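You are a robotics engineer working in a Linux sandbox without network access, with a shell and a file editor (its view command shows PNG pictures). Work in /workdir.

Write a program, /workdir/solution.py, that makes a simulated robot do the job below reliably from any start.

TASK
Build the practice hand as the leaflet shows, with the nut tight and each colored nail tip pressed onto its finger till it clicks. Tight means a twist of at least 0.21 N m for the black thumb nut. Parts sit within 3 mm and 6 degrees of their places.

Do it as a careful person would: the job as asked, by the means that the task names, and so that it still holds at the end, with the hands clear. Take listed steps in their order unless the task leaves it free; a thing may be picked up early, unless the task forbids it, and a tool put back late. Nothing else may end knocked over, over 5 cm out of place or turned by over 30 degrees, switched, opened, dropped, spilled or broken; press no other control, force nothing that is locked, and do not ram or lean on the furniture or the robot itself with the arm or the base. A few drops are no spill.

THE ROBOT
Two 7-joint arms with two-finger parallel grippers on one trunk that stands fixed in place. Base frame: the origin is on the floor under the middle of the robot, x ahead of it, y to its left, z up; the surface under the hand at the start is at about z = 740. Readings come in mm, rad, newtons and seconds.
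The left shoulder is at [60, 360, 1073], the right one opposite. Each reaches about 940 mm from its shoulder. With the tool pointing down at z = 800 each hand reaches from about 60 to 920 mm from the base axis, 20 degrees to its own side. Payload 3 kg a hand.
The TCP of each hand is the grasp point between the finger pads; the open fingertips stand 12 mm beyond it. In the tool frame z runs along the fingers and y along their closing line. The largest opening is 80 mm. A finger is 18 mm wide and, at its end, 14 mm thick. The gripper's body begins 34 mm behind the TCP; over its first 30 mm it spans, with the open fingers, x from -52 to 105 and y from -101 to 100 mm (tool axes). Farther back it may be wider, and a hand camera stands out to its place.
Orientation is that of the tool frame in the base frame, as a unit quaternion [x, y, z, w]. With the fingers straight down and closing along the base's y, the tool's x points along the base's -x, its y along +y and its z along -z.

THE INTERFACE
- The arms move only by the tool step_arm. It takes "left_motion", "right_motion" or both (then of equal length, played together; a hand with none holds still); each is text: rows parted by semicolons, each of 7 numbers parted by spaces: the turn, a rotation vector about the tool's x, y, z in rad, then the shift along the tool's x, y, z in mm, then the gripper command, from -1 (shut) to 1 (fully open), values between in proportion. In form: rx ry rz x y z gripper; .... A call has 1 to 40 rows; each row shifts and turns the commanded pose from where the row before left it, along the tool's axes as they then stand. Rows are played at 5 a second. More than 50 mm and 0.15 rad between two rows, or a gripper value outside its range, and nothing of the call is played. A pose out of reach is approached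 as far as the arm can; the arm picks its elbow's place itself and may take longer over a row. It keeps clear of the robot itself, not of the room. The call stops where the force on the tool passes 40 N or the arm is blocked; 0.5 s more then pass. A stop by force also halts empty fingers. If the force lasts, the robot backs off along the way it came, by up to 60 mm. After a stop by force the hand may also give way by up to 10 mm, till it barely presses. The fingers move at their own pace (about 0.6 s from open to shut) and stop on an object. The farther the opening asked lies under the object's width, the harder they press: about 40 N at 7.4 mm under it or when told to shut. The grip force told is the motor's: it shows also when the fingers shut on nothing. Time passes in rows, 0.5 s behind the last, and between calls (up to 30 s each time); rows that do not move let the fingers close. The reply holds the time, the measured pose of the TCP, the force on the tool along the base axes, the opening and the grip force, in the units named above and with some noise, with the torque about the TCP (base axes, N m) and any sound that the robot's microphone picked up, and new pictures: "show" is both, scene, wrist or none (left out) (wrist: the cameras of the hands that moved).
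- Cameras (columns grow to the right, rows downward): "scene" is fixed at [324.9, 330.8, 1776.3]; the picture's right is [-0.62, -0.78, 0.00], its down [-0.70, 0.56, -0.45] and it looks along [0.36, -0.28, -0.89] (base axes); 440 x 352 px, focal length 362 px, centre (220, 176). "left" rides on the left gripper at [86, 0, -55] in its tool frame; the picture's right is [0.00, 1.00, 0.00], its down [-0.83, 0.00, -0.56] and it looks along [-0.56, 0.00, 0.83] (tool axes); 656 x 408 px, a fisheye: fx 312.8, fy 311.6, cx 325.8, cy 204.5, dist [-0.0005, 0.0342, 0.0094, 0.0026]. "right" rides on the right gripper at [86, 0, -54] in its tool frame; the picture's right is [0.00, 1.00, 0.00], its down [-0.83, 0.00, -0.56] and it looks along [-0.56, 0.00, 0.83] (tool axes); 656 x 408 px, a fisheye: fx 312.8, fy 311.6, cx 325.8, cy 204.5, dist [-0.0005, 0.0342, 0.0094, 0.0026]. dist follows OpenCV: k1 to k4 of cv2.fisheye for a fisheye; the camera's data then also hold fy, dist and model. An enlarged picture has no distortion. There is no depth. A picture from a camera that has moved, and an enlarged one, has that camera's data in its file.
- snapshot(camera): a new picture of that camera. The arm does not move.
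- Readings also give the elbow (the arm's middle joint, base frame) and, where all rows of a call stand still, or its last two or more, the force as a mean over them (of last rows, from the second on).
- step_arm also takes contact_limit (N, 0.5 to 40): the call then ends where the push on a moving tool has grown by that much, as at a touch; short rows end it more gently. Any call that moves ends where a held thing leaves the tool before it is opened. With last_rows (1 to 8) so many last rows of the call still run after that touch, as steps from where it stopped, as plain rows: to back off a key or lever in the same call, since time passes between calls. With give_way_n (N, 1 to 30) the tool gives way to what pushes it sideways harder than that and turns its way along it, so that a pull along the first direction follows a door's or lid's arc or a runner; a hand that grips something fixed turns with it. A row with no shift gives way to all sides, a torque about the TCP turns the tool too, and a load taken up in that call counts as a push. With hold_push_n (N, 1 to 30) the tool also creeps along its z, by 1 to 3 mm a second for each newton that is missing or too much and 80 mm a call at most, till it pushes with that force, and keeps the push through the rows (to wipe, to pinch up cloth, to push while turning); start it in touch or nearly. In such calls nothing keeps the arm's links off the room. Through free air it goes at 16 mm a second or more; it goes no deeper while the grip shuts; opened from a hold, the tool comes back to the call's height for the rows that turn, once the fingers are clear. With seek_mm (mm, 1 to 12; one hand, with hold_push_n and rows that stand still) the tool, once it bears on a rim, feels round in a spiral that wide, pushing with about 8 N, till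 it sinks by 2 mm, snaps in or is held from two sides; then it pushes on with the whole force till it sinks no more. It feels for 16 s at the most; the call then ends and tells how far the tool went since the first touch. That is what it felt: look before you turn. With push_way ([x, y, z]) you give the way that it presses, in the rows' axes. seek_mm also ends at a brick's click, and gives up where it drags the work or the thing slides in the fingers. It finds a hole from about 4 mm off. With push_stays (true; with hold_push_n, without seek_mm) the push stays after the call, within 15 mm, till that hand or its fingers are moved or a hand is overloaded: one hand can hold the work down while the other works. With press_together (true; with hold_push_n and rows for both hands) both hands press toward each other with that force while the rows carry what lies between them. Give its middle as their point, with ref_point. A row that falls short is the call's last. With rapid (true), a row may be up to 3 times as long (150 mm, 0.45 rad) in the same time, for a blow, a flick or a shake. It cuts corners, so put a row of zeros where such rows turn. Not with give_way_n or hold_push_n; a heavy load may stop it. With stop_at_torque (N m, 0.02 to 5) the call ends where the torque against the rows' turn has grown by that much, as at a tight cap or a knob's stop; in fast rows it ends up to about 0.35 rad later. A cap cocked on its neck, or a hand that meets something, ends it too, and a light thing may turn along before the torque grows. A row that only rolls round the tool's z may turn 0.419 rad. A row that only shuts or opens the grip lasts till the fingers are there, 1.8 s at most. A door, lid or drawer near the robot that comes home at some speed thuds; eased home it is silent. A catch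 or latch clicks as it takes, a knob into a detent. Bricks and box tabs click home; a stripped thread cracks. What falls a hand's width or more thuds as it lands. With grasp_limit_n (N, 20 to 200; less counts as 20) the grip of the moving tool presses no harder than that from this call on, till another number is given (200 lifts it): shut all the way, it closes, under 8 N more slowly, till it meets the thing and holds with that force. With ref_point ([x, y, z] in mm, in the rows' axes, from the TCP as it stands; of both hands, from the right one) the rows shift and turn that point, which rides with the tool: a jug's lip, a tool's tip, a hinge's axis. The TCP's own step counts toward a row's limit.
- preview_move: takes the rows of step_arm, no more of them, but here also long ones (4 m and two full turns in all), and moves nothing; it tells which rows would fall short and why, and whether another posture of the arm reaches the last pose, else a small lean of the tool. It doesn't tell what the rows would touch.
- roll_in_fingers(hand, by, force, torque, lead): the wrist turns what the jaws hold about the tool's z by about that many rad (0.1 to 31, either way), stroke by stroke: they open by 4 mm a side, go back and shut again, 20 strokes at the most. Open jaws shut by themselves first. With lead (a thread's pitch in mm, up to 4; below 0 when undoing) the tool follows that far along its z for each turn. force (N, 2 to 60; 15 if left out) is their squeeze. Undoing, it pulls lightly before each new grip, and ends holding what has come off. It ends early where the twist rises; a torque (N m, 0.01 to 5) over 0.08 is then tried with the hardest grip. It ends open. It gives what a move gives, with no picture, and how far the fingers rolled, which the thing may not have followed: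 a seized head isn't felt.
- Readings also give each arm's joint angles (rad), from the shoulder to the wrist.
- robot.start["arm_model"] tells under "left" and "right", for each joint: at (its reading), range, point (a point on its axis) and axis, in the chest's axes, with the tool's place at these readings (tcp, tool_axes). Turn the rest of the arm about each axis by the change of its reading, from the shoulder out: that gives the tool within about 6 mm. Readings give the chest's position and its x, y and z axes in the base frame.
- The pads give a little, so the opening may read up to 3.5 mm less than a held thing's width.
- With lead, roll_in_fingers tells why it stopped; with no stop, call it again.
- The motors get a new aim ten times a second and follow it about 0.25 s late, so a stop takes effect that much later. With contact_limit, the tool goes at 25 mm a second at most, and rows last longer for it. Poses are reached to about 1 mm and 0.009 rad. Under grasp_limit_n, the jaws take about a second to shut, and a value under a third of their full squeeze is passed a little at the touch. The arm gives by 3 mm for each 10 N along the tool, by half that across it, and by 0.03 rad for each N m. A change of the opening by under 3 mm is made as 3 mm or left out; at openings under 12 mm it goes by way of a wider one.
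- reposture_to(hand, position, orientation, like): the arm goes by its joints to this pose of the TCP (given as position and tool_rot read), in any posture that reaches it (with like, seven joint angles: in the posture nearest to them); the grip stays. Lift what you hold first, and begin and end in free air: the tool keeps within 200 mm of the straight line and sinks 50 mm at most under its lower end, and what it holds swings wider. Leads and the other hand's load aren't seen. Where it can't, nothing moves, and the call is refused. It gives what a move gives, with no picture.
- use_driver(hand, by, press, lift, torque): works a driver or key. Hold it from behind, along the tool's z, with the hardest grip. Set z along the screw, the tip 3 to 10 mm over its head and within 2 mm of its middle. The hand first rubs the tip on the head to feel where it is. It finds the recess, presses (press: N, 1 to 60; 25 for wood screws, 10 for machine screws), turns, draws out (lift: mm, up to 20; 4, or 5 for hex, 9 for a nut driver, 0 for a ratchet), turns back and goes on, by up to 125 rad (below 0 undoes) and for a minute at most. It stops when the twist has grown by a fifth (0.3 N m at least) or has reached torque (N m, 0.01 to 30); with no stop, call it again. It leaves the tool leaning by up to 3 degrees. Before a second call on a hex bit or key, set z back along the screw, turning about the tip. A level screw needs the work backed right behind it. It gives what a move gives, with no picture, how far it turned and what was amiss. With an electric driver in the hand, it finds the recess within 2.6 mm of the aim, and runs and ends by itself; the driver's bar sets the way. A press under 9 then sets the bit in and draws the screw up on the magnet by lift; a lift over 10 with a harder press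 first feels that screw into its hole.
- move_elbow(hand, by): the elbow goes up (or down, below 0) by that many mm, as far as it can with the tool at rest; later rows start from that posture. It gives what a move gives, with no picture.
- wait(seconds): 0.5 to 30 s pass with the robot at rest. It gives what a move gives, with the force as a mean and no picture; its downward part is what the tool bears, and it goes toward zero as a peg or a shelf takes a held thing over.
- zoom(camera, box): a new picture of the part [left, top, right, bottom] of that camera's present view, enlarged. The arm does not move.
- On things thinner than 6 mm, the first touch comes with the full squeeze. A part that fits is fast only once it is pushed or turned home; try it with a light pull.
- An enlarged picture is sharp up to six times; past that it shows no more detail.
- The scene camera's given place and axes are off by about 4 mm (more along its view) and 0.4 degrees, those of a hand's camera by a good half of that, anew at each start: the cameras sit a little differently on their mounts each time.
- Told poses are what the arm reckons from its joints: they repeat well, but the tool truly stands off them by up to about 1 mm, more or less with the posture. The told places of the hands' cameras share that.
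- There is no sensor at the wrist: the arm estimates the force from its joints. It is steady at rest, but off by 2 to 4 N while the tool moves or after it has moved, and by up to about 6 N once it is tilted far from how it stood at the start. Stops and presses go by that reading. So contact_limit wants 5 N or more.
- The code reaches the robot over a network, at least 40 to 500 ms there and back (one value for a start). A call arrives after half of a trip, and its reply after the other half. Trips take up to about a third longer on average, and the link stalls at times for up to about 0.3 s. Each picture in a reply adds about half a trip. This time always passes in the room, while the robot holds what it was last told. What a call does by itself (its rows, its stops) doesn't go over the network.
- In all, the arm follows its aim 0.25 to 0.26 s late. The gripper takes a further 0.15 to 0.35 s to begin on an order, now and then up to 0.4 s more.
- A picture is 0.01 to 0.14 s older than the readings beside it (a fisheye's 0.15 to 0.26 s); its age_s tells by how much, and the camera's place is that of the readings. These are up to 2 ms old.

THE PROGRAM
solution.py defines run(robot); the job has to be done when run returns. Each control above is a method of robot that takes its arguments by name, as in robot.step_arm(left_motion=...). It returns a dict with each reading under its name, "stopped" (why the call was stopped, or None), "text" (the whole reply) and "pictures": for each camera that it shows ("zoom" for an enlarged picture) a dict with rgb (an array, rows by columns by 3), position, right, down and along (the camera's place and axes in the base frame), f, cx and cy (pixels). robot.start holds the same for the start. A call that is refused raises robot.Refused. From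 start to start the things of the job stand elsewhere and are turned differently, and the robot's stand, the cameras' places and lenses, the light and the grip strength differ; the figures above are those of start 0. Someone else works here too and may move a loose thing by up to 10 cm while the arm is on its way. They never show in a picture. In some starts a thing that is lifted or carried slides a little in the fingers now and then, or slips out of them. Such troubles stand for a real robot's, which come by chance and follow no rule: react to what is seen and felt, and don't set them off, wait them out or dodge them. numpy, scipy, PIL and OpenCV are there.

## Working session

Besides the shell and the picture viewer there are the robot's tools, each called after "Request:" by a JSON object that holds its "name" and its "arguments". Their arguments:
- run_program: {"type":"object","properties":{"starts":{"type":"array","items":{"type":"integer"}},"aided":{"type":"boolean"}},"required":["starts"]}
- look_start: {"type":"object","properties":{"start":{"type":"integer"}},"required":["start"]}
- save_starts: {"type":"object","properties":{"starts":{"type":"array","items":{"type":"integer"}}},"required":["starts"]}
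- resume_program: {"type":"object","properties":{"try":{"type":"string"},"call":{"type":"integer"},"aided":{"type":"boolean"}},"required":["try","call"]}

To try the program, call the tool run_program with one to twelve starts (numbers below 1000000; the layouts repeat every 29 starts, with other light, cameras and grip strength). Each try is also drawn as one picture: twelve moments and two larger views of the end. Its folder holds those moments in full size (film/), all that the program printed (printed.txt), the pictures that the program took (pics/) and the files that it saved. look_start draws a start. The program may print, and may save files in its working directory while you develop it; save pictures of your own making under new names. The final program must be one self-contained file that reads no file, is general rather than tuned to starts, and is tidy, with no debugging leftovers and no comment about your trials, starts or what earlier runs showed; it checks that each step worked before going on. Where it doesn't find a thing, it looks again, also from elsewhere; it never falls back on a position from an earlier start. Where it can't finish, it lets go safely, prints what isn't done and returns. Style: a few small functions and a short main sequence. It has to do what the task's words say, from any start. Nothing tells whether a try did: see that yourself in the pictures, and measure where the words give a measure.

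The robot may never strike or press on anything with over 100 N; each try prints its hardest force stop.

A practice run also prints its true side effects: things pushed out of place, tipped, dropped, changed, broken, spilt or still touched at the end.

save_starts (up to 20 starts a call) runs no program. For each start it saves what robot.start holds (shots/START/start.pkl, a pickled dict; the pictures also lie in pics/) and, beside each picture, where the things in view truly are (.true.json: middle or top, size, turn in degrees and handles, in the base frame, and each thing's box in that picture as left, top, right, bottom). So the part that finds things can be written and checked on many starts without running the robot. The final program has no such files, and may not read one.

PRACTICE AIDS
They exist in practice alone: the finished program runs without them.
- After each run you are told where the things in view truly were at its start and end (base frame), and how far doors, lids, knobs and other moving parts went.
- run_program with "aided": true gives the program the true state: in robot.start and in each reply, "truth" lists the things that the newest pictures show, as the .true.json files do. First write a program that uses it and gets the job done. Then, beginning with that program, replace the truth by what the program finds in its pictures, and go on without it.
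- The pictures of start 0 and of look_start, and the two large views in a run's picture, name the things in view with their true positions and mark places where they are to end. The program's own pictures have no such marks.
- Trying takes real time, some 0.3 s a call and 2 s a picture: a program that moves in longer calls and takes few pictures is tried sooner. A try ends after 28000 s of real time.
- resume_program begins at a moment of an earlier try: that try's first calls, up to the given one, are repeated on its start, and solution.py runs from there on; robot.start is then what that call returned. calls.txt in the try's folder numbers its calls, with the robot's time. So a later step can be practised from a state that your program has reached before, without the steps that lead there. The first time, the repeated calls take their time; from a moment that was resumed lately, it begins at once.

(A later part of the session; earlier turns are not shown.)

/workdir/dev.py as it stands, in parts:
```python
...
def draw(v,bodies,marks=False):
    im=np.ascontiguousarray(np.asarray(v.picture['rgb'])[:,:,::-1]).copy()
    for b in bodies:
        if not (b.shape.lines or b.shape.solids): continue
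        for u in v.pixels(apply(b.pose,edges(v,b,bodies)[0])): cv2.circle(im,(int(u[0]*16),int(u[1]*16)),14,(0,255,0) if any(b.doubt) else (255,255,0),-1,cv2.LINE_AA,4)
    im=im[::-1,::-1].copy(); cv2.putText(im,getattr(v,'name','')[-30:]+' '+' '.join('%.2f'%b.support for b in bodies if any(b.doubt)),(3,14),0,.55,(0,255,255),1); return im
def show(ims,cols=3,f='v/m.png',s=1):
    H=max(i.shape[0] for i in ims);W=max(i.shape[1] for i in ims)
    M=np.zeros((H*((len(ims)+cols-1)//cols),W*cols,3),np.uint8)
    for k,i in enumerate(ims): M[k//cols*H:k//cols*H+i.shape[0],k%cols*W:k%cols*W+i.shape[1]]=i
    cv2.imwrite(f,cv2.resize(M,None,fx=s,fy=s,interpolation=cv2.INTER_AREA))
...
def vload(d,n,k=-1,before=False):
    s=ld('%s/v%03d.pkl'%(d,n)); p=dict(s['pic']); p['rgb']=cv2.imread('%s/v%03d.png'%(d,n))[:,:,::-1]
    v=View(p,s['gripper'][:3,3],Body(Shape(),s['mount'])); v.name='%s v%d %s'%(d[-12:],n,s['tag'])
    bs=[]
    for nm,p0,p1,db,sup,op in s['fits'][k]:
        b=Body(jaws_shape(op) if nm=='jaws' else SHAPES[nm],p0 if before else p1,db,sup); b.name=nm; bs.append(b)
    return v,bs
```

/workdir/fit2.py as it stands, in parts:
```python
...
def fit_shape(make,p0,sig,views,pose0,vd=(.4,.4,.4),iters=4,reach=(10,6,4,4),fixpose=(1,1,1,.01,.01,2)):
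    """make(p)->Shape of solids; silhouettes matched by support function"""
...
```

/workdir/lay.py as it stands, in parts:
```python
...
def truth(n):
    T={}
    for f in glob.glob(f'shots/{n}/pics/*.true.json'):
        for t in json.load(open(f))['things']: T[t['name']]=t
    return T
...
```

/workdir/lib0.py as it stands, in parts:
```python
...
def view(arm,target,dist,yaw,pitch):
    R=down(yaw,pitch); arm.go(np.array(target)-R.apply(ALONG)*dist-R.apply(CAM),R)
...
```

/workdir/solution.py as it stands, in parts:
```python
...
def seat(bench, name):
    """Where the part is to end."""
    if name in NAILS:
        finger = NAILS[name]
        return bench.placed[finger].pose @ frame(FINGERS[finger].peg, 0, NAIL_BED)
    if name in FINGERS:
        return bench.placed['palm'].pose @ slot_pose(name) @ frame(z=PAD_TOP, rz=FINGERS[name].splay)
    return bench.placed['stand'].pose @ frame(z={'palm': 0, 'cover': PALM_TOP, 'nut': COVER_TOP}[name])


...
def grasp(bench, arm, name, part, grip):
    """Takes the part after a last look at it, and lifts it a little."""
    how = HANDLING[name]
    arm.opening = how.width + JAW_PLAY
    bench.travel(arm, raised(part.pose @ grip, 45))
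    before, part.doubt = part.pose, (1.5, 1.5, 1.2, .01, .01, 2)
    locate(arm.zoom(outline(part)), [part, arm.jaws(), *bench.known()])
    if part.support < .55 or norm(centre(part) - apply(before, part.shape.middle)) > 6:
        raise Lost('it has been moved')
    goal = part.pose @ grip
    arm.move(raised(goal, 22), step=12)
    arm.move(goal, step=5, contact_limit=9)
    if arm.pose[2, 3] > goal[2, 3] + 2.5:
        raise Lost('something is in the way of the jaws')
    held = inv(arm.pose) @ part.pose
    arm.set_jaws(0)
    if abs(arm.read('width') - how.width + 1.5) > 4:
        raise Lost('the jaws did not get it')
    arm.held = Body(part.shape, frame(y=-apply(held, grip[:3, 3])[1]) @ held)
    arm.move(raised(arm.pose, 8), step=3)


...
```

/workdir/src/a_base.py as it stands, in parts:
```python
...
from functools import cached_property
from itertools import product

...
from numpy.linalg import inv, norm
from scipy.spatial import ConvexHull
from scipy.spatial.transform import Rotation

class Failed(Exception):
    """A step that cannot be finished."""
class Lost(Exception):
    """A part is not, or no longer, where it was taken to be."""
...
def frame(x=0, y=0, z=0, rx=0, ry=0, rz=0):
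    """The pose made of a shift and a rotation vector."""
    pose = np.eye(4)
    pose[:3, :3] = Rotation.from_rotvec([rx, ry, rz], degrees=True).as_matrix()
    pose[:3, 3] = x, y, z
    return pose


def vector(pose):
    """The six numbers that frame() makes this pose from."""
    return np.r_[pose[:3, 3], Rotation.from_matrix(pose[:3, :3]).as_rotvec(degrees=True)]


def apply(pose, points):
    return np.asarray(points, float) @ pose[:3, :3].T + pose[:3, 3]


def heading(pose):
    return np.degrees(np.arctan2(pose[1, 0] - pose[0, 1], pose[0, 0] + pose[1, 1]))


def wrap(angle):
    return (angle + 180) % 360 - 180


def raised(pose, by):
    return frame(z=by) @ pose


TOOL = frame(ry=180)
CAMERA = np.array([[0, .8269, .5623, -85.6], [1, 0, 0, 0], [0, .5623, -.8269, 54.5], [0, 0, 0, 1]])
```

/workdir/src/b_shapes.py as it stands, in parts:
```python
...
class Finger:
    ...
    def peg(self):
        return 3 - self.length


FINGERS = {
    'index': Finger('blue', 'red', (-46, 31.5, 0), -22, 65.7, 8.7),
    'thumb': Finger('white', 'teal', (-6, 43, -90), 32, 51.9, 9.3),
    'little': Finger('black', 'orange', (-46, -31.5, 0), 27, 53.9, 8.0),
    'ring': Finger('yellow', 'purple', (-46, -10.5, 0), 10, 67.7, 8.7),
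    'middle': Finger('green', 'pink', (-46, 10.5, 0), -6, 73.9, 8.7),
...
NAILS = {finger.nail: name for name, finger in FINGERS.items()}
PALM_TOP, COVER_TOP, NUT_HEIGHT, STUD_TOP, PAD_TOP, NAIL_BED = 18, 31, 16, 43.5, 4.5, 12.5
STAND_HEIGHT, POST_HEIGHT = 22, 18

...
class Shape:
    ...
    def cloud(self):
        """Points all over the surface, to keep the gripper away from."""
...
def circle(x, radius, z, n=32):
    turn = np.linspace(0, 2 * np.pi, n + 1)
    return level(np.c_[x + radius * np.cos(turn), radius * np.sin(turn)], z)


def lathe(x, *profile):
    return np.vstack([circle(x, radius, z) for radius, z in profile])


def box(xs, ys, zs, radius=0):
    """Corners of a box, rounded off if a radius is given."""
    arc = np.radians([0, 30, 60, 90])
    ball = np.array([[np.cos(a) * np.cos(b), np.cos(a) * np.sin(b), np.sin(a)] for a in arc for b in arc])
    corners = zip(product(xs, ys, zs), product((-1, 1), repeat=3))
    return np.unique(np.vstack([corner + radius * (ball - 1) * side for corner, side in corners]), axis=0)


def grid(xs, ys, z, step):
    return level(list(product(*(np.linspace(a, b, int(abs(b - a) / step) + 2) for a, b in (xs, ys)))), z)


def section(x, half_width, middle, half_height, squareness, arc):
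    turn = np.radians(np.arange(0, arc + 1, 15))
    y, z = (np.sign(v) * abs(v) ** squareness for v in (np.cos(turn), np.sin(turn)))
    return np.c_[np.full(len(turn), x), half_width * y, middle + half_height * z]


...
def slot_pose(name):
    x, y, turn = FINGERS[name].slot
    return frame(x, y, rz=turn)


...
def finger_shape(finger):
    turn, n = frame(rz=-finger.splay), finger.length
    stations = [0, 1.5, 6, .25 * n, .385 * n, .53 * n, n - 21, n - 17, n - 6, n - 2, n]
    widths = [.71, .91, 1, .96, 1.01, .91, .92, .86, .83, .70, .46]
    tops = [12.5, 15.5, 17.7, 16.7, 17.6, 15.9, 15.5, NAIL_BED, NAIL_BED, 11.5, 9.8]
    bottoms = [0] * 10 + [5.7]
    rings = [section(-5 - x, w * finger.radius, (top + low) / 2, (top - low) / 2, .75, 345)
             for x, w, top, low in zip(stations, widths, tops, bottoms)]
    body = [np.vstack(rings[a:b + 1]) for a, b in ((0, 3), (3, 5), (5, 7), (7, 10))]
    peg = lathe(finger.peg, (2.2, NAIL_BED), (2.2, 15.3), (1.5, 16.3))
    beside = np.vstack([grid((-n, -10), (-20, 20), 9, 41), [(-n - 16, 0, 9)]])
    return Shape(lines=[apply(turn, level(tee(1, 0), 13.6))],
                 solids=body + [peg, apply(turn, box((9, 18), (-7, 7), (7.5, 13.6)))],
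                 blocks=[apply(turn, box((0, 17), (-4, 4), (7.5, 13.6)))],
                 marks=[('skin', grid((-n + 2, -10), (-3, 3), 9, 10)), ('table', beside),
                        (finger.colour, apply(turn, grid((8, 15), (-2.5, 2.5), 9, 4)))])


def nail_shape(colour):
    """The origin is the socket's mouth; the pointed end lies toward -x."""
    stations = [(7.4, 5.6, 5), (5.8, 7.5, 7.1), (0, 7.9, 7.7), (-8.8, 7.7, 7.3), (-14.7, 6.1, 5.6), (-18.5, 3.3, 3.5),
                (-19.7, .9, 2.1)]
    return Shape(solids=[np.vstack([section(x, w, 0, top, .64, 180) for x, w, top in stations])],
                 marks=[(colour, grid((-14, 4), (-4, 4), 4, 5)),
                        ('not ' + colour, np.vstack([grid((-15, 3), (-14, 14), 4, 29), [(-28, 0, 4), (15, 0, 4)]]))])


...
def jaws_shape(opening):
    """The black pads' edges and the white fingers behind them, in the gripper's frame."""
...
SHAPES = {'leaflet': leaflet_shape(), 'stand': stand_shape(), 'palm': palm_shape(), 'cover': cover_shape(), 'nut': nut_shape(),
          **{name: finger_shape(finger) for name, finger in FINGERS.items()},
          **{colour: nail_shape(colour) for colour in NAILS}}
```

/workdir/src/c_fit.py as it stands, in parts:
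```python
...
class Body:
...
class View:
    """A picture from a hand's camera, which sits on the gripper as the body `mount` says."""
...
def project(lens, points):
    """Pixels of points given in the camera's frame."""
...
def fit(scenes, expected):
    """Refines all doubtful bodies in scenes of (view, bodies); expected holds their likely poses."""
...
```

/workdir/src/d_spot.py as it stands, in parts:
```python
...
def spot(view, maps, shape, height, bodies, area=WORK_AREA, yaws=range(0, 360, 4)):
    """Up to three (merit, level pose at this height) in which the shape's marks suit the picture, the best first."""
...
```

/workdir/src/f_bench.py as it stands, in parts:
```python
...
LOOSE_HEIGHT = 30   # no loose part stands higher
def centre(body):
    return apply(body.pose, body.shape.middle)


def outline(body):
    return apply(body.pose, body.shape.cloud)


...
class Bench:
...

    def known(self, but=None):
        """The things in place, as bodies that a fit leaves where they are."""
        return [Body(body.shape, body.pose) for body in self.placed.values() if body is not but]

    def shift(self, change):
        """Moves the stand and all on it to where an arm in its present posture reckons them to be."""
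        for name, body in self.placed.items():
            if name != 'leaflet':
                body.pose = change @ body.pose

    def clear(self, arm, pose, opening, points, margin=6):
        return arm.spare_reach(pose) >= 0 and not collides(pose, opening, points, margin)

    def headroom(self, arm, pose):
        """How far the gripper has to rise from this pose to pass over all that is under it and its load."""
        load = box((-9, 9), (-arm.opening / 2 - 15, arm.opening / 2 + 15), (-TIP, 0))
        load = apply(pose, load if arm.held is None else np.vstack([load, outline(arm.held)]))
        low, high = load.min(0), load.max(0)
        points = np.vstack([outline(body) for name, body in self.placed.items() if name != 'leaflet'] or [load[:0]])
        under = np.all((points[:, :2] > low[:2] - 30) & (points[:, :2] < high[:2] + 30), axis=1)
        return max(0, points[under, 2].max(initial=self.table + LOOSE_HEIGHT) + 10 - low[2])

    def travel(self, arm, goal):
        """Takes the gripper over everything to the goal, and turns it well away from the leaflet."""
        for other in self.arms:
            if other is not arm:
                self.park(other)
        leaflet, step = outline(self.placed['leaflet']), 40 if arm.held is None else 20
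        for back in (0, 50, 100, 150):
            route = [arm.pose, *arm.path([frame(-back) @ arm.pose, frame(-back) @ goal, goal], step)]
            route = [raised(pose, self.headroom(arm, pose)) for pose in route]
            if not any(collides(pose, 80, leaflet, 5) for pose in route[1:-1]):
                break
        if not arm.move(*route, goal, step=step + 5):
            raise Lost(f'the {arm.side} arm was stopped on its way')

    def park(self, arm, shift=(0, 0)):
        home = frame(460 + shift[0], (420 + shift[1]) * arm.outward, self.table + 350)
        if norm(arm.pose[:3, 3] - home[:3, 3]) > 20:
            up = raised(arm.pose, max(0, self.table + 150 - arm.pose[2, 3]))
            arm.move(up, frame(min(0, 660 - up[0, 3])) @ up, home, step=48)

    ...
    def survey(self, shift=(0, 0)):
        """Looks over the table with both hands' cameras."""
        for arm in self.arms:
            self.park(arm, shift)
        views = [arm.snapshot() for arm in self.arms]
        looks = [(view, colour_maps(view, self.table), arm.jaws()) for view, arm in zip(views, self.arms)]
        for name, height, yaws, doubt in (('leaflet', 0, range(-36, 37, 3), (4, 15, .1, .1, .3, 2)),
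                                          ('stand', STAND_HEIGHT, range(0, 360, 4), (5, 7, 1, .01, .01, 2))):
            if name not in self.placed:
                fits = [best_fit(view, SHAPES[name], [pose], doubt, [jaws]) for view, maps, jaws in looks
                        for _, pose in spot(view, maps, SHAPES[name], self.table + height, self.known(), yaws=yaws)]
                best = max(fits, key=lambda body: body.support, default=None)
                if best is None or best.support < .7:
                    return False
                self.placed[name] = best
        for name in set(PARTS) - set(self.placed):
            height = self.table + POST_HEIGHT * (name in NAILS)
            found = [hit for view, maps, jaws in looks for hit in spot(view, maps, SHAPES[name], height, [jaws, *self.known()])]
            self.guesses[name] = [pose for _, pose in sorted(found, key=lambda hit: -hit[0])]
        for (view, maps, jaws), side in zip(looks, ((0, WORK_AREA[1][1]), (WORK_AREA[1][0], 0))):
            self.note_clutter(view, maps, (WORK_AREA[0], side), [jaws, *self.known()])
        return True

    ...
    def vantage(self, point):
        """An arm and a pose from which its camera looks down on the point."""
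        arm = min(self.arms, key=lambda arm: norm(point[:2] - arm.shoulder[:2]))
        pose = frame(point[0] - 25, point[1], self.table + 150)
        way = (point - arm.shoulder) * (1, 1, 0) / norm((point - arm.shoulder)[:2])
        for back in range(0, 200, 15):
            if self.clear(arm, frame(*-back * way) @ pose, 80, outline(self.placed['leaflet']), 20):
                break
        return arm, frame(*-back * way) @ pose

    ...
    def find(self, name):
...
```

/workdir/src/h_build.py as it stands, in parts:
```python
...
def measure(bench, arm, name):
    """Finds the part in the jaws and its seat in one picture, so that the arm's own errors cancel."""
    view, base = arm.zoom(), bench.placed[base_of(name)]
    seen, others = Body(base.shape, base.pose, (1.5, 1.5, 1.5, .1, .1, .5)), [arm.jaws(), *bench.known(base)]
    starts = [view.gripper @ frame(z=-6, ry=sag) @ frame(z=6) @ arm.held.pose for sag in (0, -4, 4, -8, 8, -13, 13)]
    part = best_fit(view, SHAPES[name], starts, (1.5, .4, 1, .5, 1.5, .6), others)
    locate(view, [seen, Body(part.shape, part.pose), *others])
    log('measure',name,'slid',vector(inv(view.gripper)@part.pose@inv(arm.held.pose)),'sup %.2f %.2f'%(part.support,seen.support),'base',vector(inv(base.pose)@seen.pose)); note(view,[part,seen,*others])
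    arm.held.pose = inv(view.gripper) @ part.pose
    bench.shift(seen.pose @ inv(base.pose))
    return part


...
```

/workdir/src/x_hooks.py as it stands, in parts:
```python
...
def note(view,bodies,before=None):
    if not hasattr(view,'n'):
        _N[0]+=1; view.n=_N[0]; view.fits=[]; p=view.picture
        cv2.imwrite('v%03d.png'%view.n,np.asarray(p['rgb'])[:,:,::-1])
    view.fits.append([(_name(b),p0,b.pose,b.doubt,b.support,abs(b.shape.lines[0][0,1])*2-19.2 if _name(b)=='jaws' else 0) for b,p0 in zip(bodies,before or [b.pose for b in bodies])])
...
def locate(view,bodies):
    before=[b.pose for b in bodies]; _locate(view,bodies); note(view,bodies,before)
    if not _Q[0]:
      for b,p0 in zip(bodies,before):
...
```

View /workdir/v/m.png

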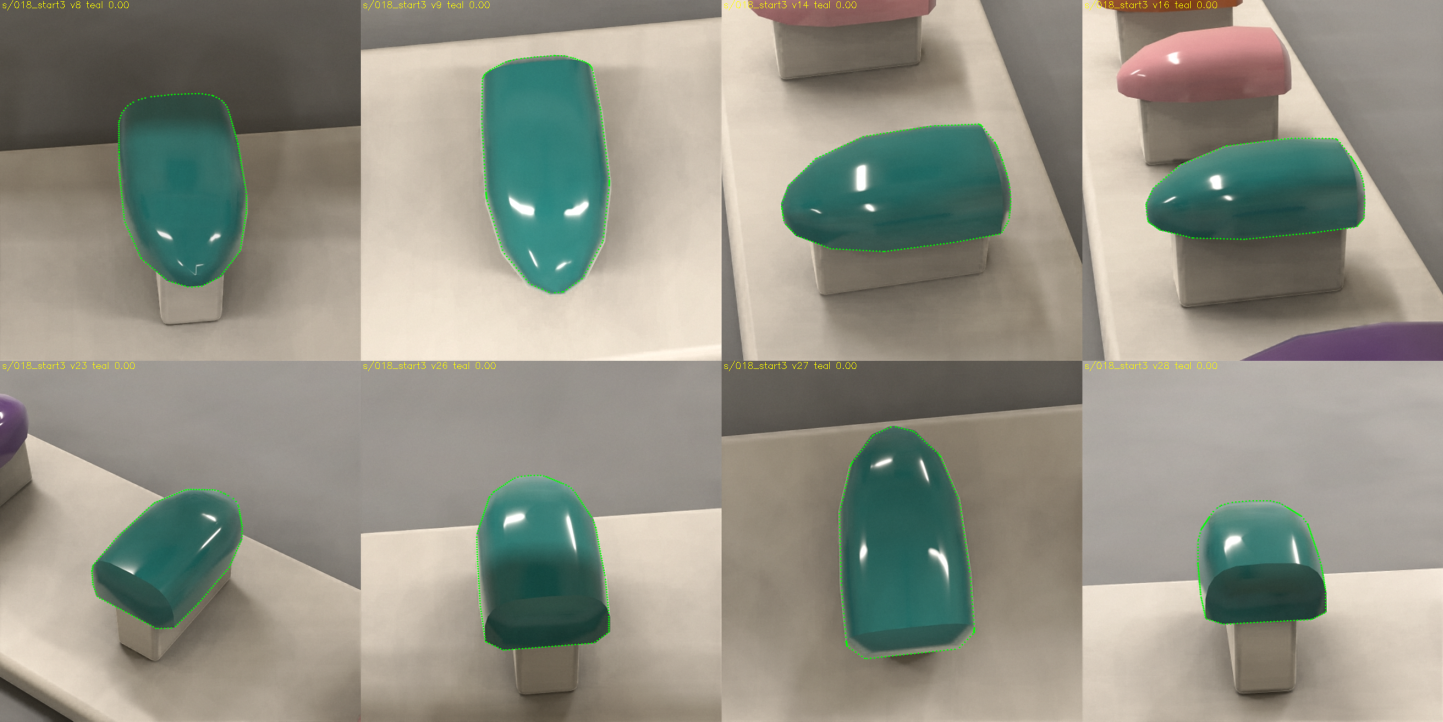

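```bash
cd /workdir && cat > fit3.py <<'E'
from fit2 import *
V=[vload('runs/018_start3',n) for n in range(30,45)]
f=FINGERS['middle']; n=f.length
st=np.array([[.25*n,.96,16.7,0],[.385*n,1.01,17.6,0],[.53*n,.91,15.9,0],[n-21,.92,15.5,0],[n-17,.86,12.5,0],[n-6,.83,12.5,1],[n-2,.70,11.5,2],[n,.46,9.8,5.7]])
def make(p,raw=False):
    rings=[section(-5-x,w*f.radius,(t+l)/2,(t-l)/2,p[32],345) for x,w,t,l in p[:32].reshape(-1,4)]
    fx,fw,fw2,px,pr,pt,pr2=p[33:]
    s=[np.vstack(rings[a:b+1]) for a,b in((0,2),(2,4),(4,7))]+[lathe(px,(pr,12.5),(pr,pt-1),(pr2,pt)),np.vstack([box((-5-fx,-20),(-fw,fw),(0,.1)),box((-5-fx,-20),(-fw2,fw2),(4,4.1))])]
    return s if raw else Shape(solids=s)
sig=np.r_[np.tile([1.5,.08,1,1.5],8),.15,2,2,2,1,.3,1,.4]; sig[[0,4,8]]=.02; sig[28]=.02
p,P=fit_shape(make,np.r_[st.ravel(),.75,n-1,3.5,3.5,f.peg,2.2,16.3,1.5],sig,[v for v,_ in V],V[0][1][0].pose,fixpose=(1,1,.3,.01,.01,1))
print(p[:32].reshape(-1,4),p[32:],vector(P[0]))
show([draw(V[k][0],[Body(make(p),P[k],(1,)*6)]) for k in (0,2,3,6,8,9,11,12)],4,s=.6)
E
python3 fit3.py | tail -10
```

```text
3 122.5 [ 18.48   0.96  16.53  -0.19  28.45   1.01  17.59   0.21  39.16   0.91  15.75  -0.16  51.88   0.93  15.49  -0.06  56.39   0.86  12.61  -0.18  68.38   0.83  12.47   0.04  72.23   0.66  11.13   1.27
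  73.9    0.43   9.19   4.04   0.76  72.95   3.48   3.76 -70.57   2.2   16.46   1.49] [-0.08 -0.68 -0.05  0.   -0.   -0.02]
[[18.48  0.96 16.53 -0.19]
 [28.45  1.01 17.59  0.21]
 [39.16  0.91 15.75 -0.16]
 [51.88  0.93 15.49 -0.06]
 [56.39  0.86 12.61 -0.18]
 [68.38  0.83 12.47  0.04]
 [72.23  0.66 11.13  1.27]
 [73.9   0.43  9.19  4.04]] [  0.76  72.95   3.48   3.76 -70.57   2.2   16.46   1.49] [ 458.71 -213.46  740.31    0.      0.    110.63]
```

View /workdir/v/m.png

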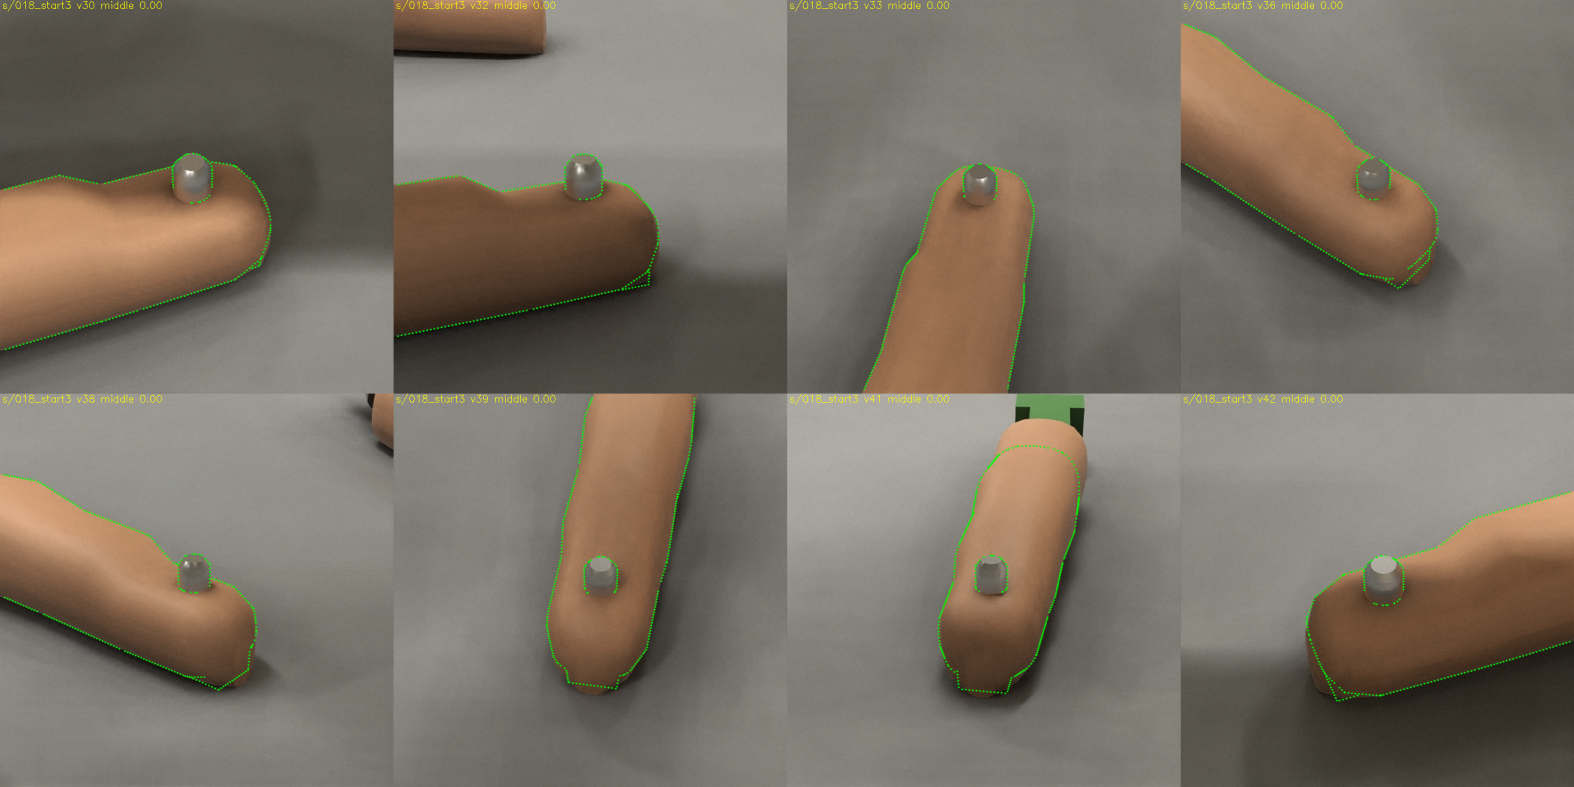

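```bash
cd /workdir && sed -i 's/np.vstack(\[box((-5-fx,-20),(-fw,fw),(0,.1)),box((-5-fx,-20),(-fw2,fw2),(4,4.1))\])/lathe(-5-fx,(fw,0),(fw2,6))/; s/.75,n-1,3.5,3.5,f.peg/.75,n-3.5,3.8,3.8,f.peg/' fit3.py && python3 fit3.py | tail -9
```

```text
  73.9    0.41   8.96   3.67   0.75  70.99   3.49   4.   -70.43   2.21  16.42   1.51] [-0.17 -0.67 -0.05  0.    0.   -0.01]
[[18.48  0.96 16.49 -0.3 ]
 [28.45  1.01 17.63 -0.41]
 [39.17  0.91 15.73  0.06]
 [51.65  0.93 15.52 -0.1 ]
 [56.42  0.86 12.46  0.05]
 [68.2   0.83 12.54  0.06]
 [72.39  0.65 10.93  0.41]
 [73.9   0.41  8.96  3.67]] [  0.75  70.99   3.49   4.   -70.43   2.21  16.42   1.51] [ 458.74 -213.58  740.33    0.      0.    110.64]
```

```bash
cd /workdir && python3 - <<'E'
p='src/b_shapes.py'; s=open(p).read()
s=s.replace("return 3 - self.length","return 3.3 - self.length")
a=s.index("    stations = [0, 1.5, 6,"); b=s.index("    beside = np")
s=s[:a]+'''    stations = [0, 1.5, 6, .25 * n, .385 * n, .53 * n, n - 22, n - 17.5, n - 5.7, n - 1.5, n]
    widths = [.71, .91, 1, .96, 1.01, .91, .93, .86, .83, .65, .41]
    tops = [12.5, 15.5, 17.7, 16.6, 17.6, 15.8, 15.5, NAIL_BED, NAIL_BED, 11, 9]
    bottoms = [0] * 9 + [.8, 3.7]
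    rings = [section(-5 - x, w * finger.radius, (top + low) / 2, (top - low) / 2, .75, 345)
             for x, w, top, low in zip(stations, widths, tops, bottoms)]
    body = [np.vstack(rings[a:b + 1]) for a, b in ((0, 3), (3, 5), (5, 7), (7, 10))]
    peg, foot = lathe(finger.peg, (2.2, NAIL_BED), (2.2, 15.4), (1.5, 16.4)), lathe(-2 - n, (3.5, 0), (4, 6))
'''+s[b:]
s=s.replace("solids=body + [peg, apply","solids=body + [peg, foot, apply")
a=s.index("    stations = [(7.4, 5.6, 5)"); b=s.index("                 marks=[(colour, grid((-14")
s=s[:a]+'''    stations = [(7.4, 5.45, 5.15), (5.9, 7.5, 7.1), (0, 7.85, 7.65), (-8.9, 7.75, 7.4), (-15.3, 6.1, 5.7), (-19.1, 3.15, 3.6),
                (-20.35, .7, 2.1)]
    return Shape(lines=[circle(0, 2.45, 0)], solids=[np.vstack([section(x, w, 0, top, .6, 180) for x, w, top in stations])],
'''+s[b:]
s=s.replace("STAND_HEIGHT, POST_HEIGHT = 22, 18","STAND_HEIGHT, POST_HEIGHT = 22, 18.2")
open(p,'w').write(s)
p='src/a_base.py'; s=open(p).read()
s=s.replace("from scipy.spatial import ConvexHull\n","from scipy.sparse.csgraph import dijkstra\nfrom scipy.spatial import ConvexHull, KDTree, distance_matrix\n")
open(p,'w').write(s)
E
cat > src/e_arm.py <<'E'


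# ---------------------------------------------------------------- one arm

TIP = 12.3   # how far the jaws' tips stand beyond the TCP
GRIPPER_BODY = [box((-33, 33), (-101, 101), (34, 100)), box((-105, 52), (-26, 26), (34, 100)),
                box((-70, 70), (-70, 70), (100, 330))]


def jaw_boxes(opening):
    half = opening / 2
    return [piece * (1, side, 1) for side in (1, -1) for piece in (box((-9, 9), (half, half + 14.5), (-TIP, 8)),
                                                                   box((-11, 11), (half + 8, half + 38), (8, 34)))]


def collides(pose, opening, points, margin):
    """Whether any of the points lies within the margin of the gripper; the jaws get a third of it."""
    local = apply(inv(pose), points[norm(points[:, :2] - pose[:2, 3], axis=1) < 250])
    return any(np.all((local > piece.min(0) - gap) & (local < piece.max(0) + gap), axis=1).any()
               for pieces, gap in ((jaw_boxes(opening), margin / 3), (GRIPPER_BODY, margin)) for piece in pieces)


def lowest(pose, pieces):
    return apply(pose, np.vstack(pieces))[:, 2].min()


class Arm:
    def __init__(self, robot, side):
        self.robot, self.side, self.reply = robot, side, robot.start
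        self.outward = 1 if side == 'left' else -1
        self.shoulder = np.add(robot.start['chest position'], robot.start['arm_model'][side]['point'][0])
        self.mount = Body(Shape(), CAMERA)
        self.opening = 80
        self.held = None   # the part in the jaws, with its pose in the gripper's frame
        self.heard = ''

    def read(self, name):
        return self.reply[f'{self.side}_{name}']

    @property
    def pose(self):
        tool = frame(*self.read('position'))
        tool[:3, :3] = Rotation.from_quat(self.read('tool_rot')).as_matrix()
        return tool @ TOOL

    def wrist_zero(self, pose):
        """The heading at this place in which the last joint is in the middle of its range."""
        x, y, _ = pose[:3, 3] - self.shoulder
        return np.degrees(np.arctan2(y, x)) - 45 * self.outward

    def spare_reach(self, pose):
        """How much farther the arm could stretch; negative also where the wrist cannot turn so."""
        if abs(wrap(heading(pose) - self.wrist_zero(pose))) > 155 or pose[1, 3] * self.outward < -260:
            return -np.inf
        x, y, z = apply(inv(pose), self.shoulder)
        return 711 - np.hypot(np.hypot(x, y) - 88, z - 207)

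    def stop(self, pose):
        """The pose as place, tilt and heading, with the heading inside the wrist's range."""
        yaw = self.wrist_zero(pose) + wrap(heading(pose) - self.wrist_zero(pose))
        return np.r_[vector(pose @ frame(rz=-yaw))[:5], yaw]

    def path(self, stops, step):
        """Poses row by row from the present one through these stops."""
        for a, b in zip([self.stop(self.pose), *stops], stops):
            count = int(np.ceil(max(norm((b - a)[:3]) / step, norm((b - a)[3:]) / 7) - .01))
            for stop in np.linspace(a, b, count + 1)[1:]:
                yield frame(*stop[:5]) @ frame(rz=stop[5])

    def play(self, rows, **options):
        """Plays rows of turns and shifts in the tool's axes; tells whether they ran to their end."""
        for first in range(0, len(rows), 40):
            text = ';'.join(' '.join(f'{value:.5f}' for value in (*row, self.opening / 40 - 1))
                            for row in rows[first:first + 40])
            self.reply = self.robot.step_arm(**{f'{self.side}_motion': text}, **options)
            self.heard += self.reply.get('heard') or ''
            if self.reply['stopped']:
                break
        if self.held and (self.read('finger_force') < 5 or self.read('width') < 5):
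            raise Lost('it slipped out of the jaws')
        return not self.reply['stopped']

    def move(self, *poses, step=40, **options):
        rows, here = [], self.pose
        for pose in self.path([self.stop(pose) for pose in poses], step):
            shift = vector(inv(here @ TOOL) @ pose @ TOOL)
            rows.append([*np.radians(shift[3:]), *shift[:3]])
            here = pose
        return self.play(rows + [[0] * 6], **options)

    def set_jaws(self, opening):
        self.opening = min(opening, 80)
        self.play([[0] * 6])

    def let_go(self):
        self.held = None
        self.set_jaws(self.read('width') + 3.5)
        self.move(raised(self.pose, 12), raised(self.pose, 40), step=6)

    def jaws(self):
        return Body(jaws_shape(self.read('width')), self.pose)

    def snapshot(self):
        return View(self.robot.snapshot(camera=self.side)['pictures'][self.side], self.read('position'), self.mount)

    def zoom(self, points=None):
        """An enlarged picture of these points, or of the middle of the view."""
        low, high = np.array([124., 0]), np.array([532., 408])
        if points is not None:
            pixels = project(self.robot.start['pictures'][self.side], apply(inv(self.pose @ self.mount.pose), points))
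            pixels = pixels.clip((60, 0), (596, 408))
            middle, half = (pixels.min(0) + pixels.max(0)) / 2, np.clip(np.ptp(pixels, axis=0).max() / 2 + 15, 50, 204)
            low, high = (middle - half).clip(0), np.minimum(middle + half, (656, 408))
        reply = self.robot.zoom(camera=self.side, box=[*map(float, low), *map(float, high)])
        return View(reply['pictures']['zoom'], self.read('position'), self.mount)
E
python3 - <<'E'
p='/workdir/src/f_bench.py'; s=open(p).read()
a=s.index("    def known("); b=s.index("    def park(")
s=s[:a]+'''    def known(self, but=None):
        """The things in place, as bodies that a fit leaves where they are."""
        return [Body(body.shape, body.pose) for name, body in self.placed.items() if name != but]

    def assembly(self):
        """Points on the stand and all that is built on it."""
        return np.vstack([outline(body) for name, body in self.placed.items() if name != 'leaflet'])

    def anchor(self, view, hiders):
        """Moves the assembly to where this picture shows the stand: an arm's errors differ from posture to posture."""
        stand = Body(SHAPES['stand'], self.placed['stand'].pose, (1.5, 1.5, 1.5, .01, .01, .4))
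        locate(view, [stand, *hiders, *self.known('stand')])
        change = stand.pose @ inv(self.placed['stand'].pose)
        for name in set(self.placed) - {'leaflet'} if stand.support > .6 else ():
            self.placed[name].pose = change @ self.placed[name].pose

    def headroom(self, arm, pose, points):
        """How far the gripper has to rise from this pose for it and its load to pass over what is under them."""
        lifts = [0]
        for piece in (*jaw_boxes(arm.opening), *GRIPPER_BODY, *([outline(arm.held)] if arm.held else [])):
            corners = apply(pose, piece)
            low, high = corners.min(0), corners.max(0)
            under = np.all((points[:, :2] > low[:2] - 25) & (points[:, :2] < high[:2] + 25), axis=1)
            lifts.append(points[under, 2].max(initial=self.table + LOOSE_HEIGHT) + 10 - low[2])
        return max(lifts)

    def cramped(self, arm, places):
        """How far these places are too near the leaflet, or too far from the shoulder, to turn the gripper freely."""
        ahead = apply(inv(self.placed['leaflet'].pose), places)
        return np.maximum(ahead[:, 0] - ahead[:, 2] / 2 + 105, norm((places - arm.shoulder)[:, :2], axis=1) - 780)

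    def detour(self, arm, start, end):
        """Stops on a way that takes the load over as little but bare table as it can."""
        stops = np.vstack([start[:3], end[:3], grid((400, 800), (-550, 550), start[2], 25)])
        things = np.vstack([self.clutter, self.assembly()])
        busy = KDTree(things[:, :2]).query(stops[:, :2])[0] < np.ptp(arm.held.shape.cloud[:, 0]) / 3 + 20
        cost, lengths = 1 + 5 * busy + 50 * (self.cramped(arm, stops) > 0), distance_matrix(stops[:, :2], stops[:, :2]) + .01
        _, onward = dijkstra(lengths * (lengths < 60) * (cost + cost[:, None]), indices=1, return_predecessors=True)
        way = [0]
        while way[-1] != 1:
            way.append(onward[way[-1]])
        return [np.r_[stops[k, :2], stop[2:]] for k, stop in zip(way, np.linspace(start, end, len(way)))]

    def travel(self, arm, goal):
        """Takes the gripper over everything to the goal."""
        for other in self.arms:
            if other is not arm:
                self.park(other)
        ends = [arm.stop(arm.pose), arm.stop(goal)]
        for end in ends:
            end[0] -= np.clip(self.cramped(arm, end[None, :3])[0], 0, 200)
        step, points = 20 if arm.held else 40, self.assembly()
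        route = [arm.pose, *arm.path([*(self.detour(arm, *ends) if arm.held else ends), arm.stop(goal)], step)]
        if not arm.move(*(raised(pose, self.headroom(arm, pose, points)) for pose in route), goal, step=step + 5):
            raise Lost(f'the {arm.side} arm was stopped on its way')

'''+s[b:]
s=s.replace("if self.clear(arm, frame(*-back * way) @ pose, 80, outline(self.placed['leaflet']), 20):","if arm.spare_reach(frame(*-back * way) @ pose) > 0 and not collides(frame(*-back * way) @ pose, 80, outline(self.placed['leaflet']), 20):")
s=s.replace("""        height = self.table + POST_HEIGHT * (name in NAILS)
        for _, pose in spot(view, maps, shape, height, others, area)[:2]:""","""        for _, pose in spot(view, maps, shape, guess[2, 3], others, area)[:2]:""")
open(p,'w').write(s)
E
cat > src/g_pick.py <<'E'


# ---------------------------------------------------------------- picking parts up

@dataclass
class Handling:
    width: float   # where the jaws take it
    at: tuple      # x and z of that place in the part's frame
    yaws: tuple    # of the gripper as it builds the part in, the better one first
    entry: float   # how high over its seat it meets its pins or its slot
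    hover: tuple   # from how far ahead of its seat and how high over it the camera sees both


HANDLING = {
    'palm': Handling(50, (33, 10), (180,), STUD_TOP, (50, STUD_TOP + 10)),
    'cover': Handling(50, (33, 6), (180,), STUD_TOP - PALM_TOP, (50, STUD_TOP - PALM_TOP + 10)),
    'nut': Handling(31.5, (0, 8), tuple(range(0, 360, 20)), STUD_TOP - COVER_TOP, (0, 40)),
    **{name: Handling(17.4, (-at, 7), (180, 0) if name == 'thumb' else (180,), 6, (0, 16))
       for name, at in (('index', 28), ('thumb', 30), ('little', 24), ('ring', 52), ('middle', 57))},
    **{colour: Handling(15.7, (-3, 4.5), (0, 180), 4, (0, 26)) for colour in NAILS},
}
JAW_PLAY = 14
BITE = frame(z=-7)   # the place between the pads that does the holding


def seat(bench, name):
    """Where the part is to end."""
    if name in NAILS:
        finger = NAILS[name]
        return bench.placed[finger].pose @ frame(FINGERS[finger].peg, 0, NAIL_BED)
    if name in FINGERS:
        return bench.placed['palm'].pose @ slot_pose(name) @ frame(z=PAD_TOP, rz=FINGERS[name].splay)
    return bench.placed['stand'].pose @ frame(z={'palm': 0, 'cover': PALM_TOP, 'nut': COVER_TOP}[name])


def seated_gripper(bench, arm, name, held):
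    """Where the gripper has to be for a part that it holds like this to sit in its seat."""
    pose = seat(bench, name) @ inv(held)
    if name == 'nut':
        pose = frame(*seat(bench, name)[:3, 3], rz=arm.wrist_zero(pose) + 45 * arm.outward + heading(held)) @ inv(held)
    return pose


def grip_on(name, yaw, pitch):
    """The gripper's pose in the frame of the part that it holds."""
    x, z = HANDLING[name].at
    return frame(x, 0, z, rz=yaw) @ frame(ry=pitch) @ inv(BITE)


def stance(bench, arm, name, pose, points):
    """This pose of the open gripper, raised till the jaws clear the table; None if it is blocked or out of reach."""
    opening = HANDLING[name].width + JAW_PLAY
    lift = max(0, bench.table + 1 - lowest(pose, jaw_boxes(opening)))
    pose = raised(pose, lift)
    free = arm.spare_reach(pose) >= 0 and lift < 6 and lowest(pose, GRIPPER_BODY) > bench.table + 6
    return pose if free and not collides(pose, opening, points, 6) else None


def direct_grips(bench, name):
    """(cost, arm, grip) for each way of holding the part in which it can be built in."""
    how, things = HANDLING[name], np.vstack([bench.assembly(), outline(bench.placed['leaflet'])])
    for arm, yaw, pitch in product(bench.arms, how.yaws, (0,) if name == 'nut' else range(-15, 16, 3)):
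        grip = grip_on(name, yaw, pitch)
        end = seated_gripper(bench, arm, name, inv(grip))
        if arm.spare_reach(end) >= 0 and not collides(end, how.width, things[things[:, 2] > end[2, 3] + 12], 5):
            yield abs(pitch) + 8 * how.yaws.index(yaw) * (name != 'nut') + max(0, 5 - arm.spare_reach(end) / 6), arm, grip


def direct_way(bench, name, pose, grips, points):
    """The best (arm, grip, gripper's pose) for taking the part from here straight to its seat, or None."""
    def cost(way):
        return way[0] + max(0, 5 - way[1].spare_reach(pose @ way[2]) / 6) + abs(heading(pose @ way[2])) / 90
    for _, arm, grip in sorted(grips, key=cost):
        there = stance(bench, arm, name, pose @ grip, points)
        if there is not None:
            return arm, grip, there
    return None


def awkward_ways(bench, name, pose, points):
    """Each (arm, grip, gripper's pose) that can lift the part at all, the mildest first."""
    yaws = HANDLING[name].yaws if name == 'nut' else (0, 180)
    skews = product((0, -8, 8, -16, 16), range(-60, 61, 15) if name in FINGERS else (0, -12, 12))
    turns = product(range(-36, 37, 6), skews, yaws, bench.arms)
    for pitch, (roll, swivel), yaw, arm in sorted(turns, key=lambda t: abs(t[0]) + 2.5 * abs(t[1][0]) + .6 * abs(t[1][1])):
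        level_grip = grip_on(name, yaw, 0) @ BITE @ frame(rz=swivel)
        there = stance(bench, arm, name, pose @ level_grip @ frame(rx=roll) @ frame(ry=pitch) @ inv(BITE), points)
        if there is not None:
            yield arm, grip_on(name, yaw, pitch), there


def bare_places(bench, name, near, points):
    """Poses on the table with room round them for the part and the jaws, the nearest first."""
    shape = SHAPES[name]
    places = grid((440, 700), (-420, 420), bench.table, 30)
    places = places[KDTree(points[:, :2]).query(places[:, :2])[0] > norm(np.ptp(shape.cloud[:, :2], axis=0)) / 2 + 30]
    poses = [frame(*place, rz=yaw) @ frame(*-shape.middle[:2]) for place in places for yaw in range(0, 360, 30)]
    return sorted(poses, key=lambda pose: norm((pose - near)[:2, 3]) + abs(wrap(heading(pose) - heading(near))) / 2)


def obstacles(bench, part):
    """Points on all that the gripper must not touch when it takes this part; its shadow does not count."""
    loose = bench.clutter[KDTree(outline(part)[:, :2]).query(bench.clutter[:, :2])[0] > 14]
    return np.vstack([loose, loose - (0, 0, 6), *map(outline, bench.placed.values())])


def grasp(bench, arm, name, part, grip, there):
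    """Takes the part after a look from above and another from between the jaws, and lifts it a little."""
    how, before, offset = HANDLING[name], part.pose, inv(part.pose) @ there
    arm.opening, part.doubt = how.width + JAW_PLAY, (1.5, 1.5, .8, .01, .01, 2)
    bench.travel(arm, raised(there, 80))
    scenes = [(arm.zoom(outline(part)), [part, arm.jaws(), *bench.known()])]
    locate(*scenes[0])
    if part.support < .55 or norm(centre(part) - apply(before, part.shape.middle)) > 6:
        raise Lost('it has been moved')
    there = part.pose @ offset
    arm.move(raised(there, 24), step=15)
    arm.move(there, step=5, contact_limit=9)
    if arm.pose[2, 3] > there[2, 3] + 2.5:
        raise Lost('something is in the way of the jaws')
    scenes.append((arm.zoom(outline(part)), [part, arm.jaws(), *bench.known()]))
    _b=part.pose; fit(scenes, {part: part.pose}); log('  joint',vector(inv(_b)@part.pose),'sup %.2f'%part.support); note(*scenes[1]); truth(name,part.pose)
    x, _, z = apply(inv(arm.pose @ BITE) @ part.pose @ grip, BITE[:3, 3])
    arm.set_jaws(0)
    if abs(arm.read('width') - how.width + 1) > 3.5:
        raise Lost('the jaws did not get it')
    arm.held = Body(part.shape, frame(x, 0, z) @ inv(grip))
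    bench.clutter = bench.clutter[KDTree(outline(part)[:, :2]).query(bench.clutter[:, :2])[0] > 14 * (name not in NAILS)]
    arm.move(raised(arm.pose, 8), step=3)


def put_down(bench, arm, name, pose):
    goal = pose @ inv(arm.held.pose)
    goal = raised(goal, max(0, bench.table + 1 - lowest(goal, jaw_boxes(arm.read('width')))))
    bench.travel(arm, raised(goal, 18))
    arm.move(goal, step=3, contact_limit=7)
    arm.let_go()
    bench.guesses[name].insert(0, pose)


def transfer(bench, name, part, grips, points):
    """Takes the part in any way there is and lays it down where it can be taken in the right one."""
    places = bare_places(bench, name, part.pose, points)
    for arm, grip, there in islice(awkward_ways(bench, name, part.pose, points), 12):
        for place in places:
            if arm.spare_reach(place @ grip) > 20 and stance(bench, arm, name, place @ grip, points) is not None \
                    and direct_way(bench, name, place, grips, points):
                log('TRANSFER',name,arm.side,'grip',vector(grip),'there',vector(inv(part.pose@grip)@there),'to',vector(place))
                grasp(bench, arm, name, part, grip, there)
                return put_down(bench, arm, name, place)
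    raise Failed('there is no way to take it')


def pick(bench, name):
    """Gets the part into the jaws of an arm that can build it in."""
    grips = list(direct_grips(bench, name))
    for _ in range(4):
        part = bench.find(name)
        points = obstacles(bench, part)
        way = direct_way(bench, name, part.pose, grips, points)
        if way:
            grasp(bench, way[0], name, part, *way[1:])
            return way[0]
        transfer(bench, name, part, [grip for grip in grips if grip[0] < min(cost for cost, _, _ in grips) + 4], points)
    raise Failed('it cannot be laid down in a better way')
E
sed -i 's/^from itertools import product/from itertools import islice, product/' src/a_base.py
cat > t9.py <<'E'
from dev import *
log=lambda *a:None
STUD={0:(690,110),1:(740,-90),3:(640,60),5:(690,-40),6:(690,10),7:(690,-90),9:(640,-90),10:(640,-40),13:(690,60),15:(690,-40),18:(690,110)}
print(open('t4.py').read()[:1500]); print(open('lay.py').read()[:1200])
E
python3 t9.py
```

```text
from dev import *
ims=[]; POS=ld('pos8.pkl')
for d,n in [(5,'thumb'),(10,'index'),(13,'little'),(18,'ring'),(5,'pink'),(10,'pink'),(13,'cover'),(5,'nut')]:
    d='runs/008_start%d'%d; f=d+'/near_%s.pkl'%(n if n not in NAILS else 'holder'); v=mk(f,jawmount(d,ld(f)['side'])); b=Body(SHAPES[n],POS[d,n],(1,1,1,.01,.01,1)); locate(v,[b])
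    V=np.vstack(b.shape.solids); c=v.pixels(apply(b.pose,(V.min(0)+V.max(0))/2)); h=np.ptp(V,axis=0).max()*1.6; S=460/(2*h)
    im=cv2.warpAffine(np.ascontiguousarray(v.picture['rgb'][:,:,::-1]),np.array([[S,0,230-S*c[0]],[0,S,230-S*c[1]]]),(460,460),flags=cv2.INTER_CUBIC)
    for u in (v.pixels(apply(b.pose,edges(v,b,[b])[0]))-c)*S+230: cv2.circle(im,(int(u[0]*16),int(u[1]*16)),14,(0,255,0),-1,cv2.LINE_AA,4)
    ims.append(im[::-1,::-1]); print(n,b.support,b.pose[2,3])
show(ims,4)

import json,pickle,numpy as np,glob
def truth(n):
    T={}
    for f in glob.glob(f'shots/{n}/pics/*.true.json'):
        for t in json.load(open(f))['things']: T[t['name']]=t
    return T
SH=dict(L=np.array([60,360.]),R=np.array([60,-360.]))
if __name__=='__main__':
  for n in range(20):
    T=truth(n); s=pickle.load(open(f'shots/{n}/start.pkl','rb'))
    lf=T.get('leaflet'); out=[]
    print(n,'L',np.round(s['left_position']),s['left_tool_rot'],'R',np.round(s['right_position']),s['right_tool_rot'],'chest',s['chest position'],'leaf',lf and (lf['centre'][:2],lf['yaw'],lf['size']), 'n',len(T))
    for k,t in T.items():
        if not any(w in k for w in('practice','nail','nut')): continue
        c=np.array(t['centre'][:2]); d={h:np.linalg.norm(c-SH[h]) for h in SH}
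        lf=lf or dict(yaw=-90,centre=np.array([2000,0]))
        a=np.radians(lf['yaw']+90); r=c-lf['centre'][:2]; u=r@[np.cos(a),np.sin(a)]+96; v=r@[-np.sin(a),np.cos(a)]
        gap=np.hypot(min(u,0),max(abs(v)-210,0))
        if min(d.values())>770 or gap<110: out.append('%s L%.0f R%.0f gap%.0f(u%.0f v%.0f)'%(k.replace('practice ','').replace(' finger','').replace(' tip',''),d['L'],d['R'],gap,u,v))
    print('    ',' 
```

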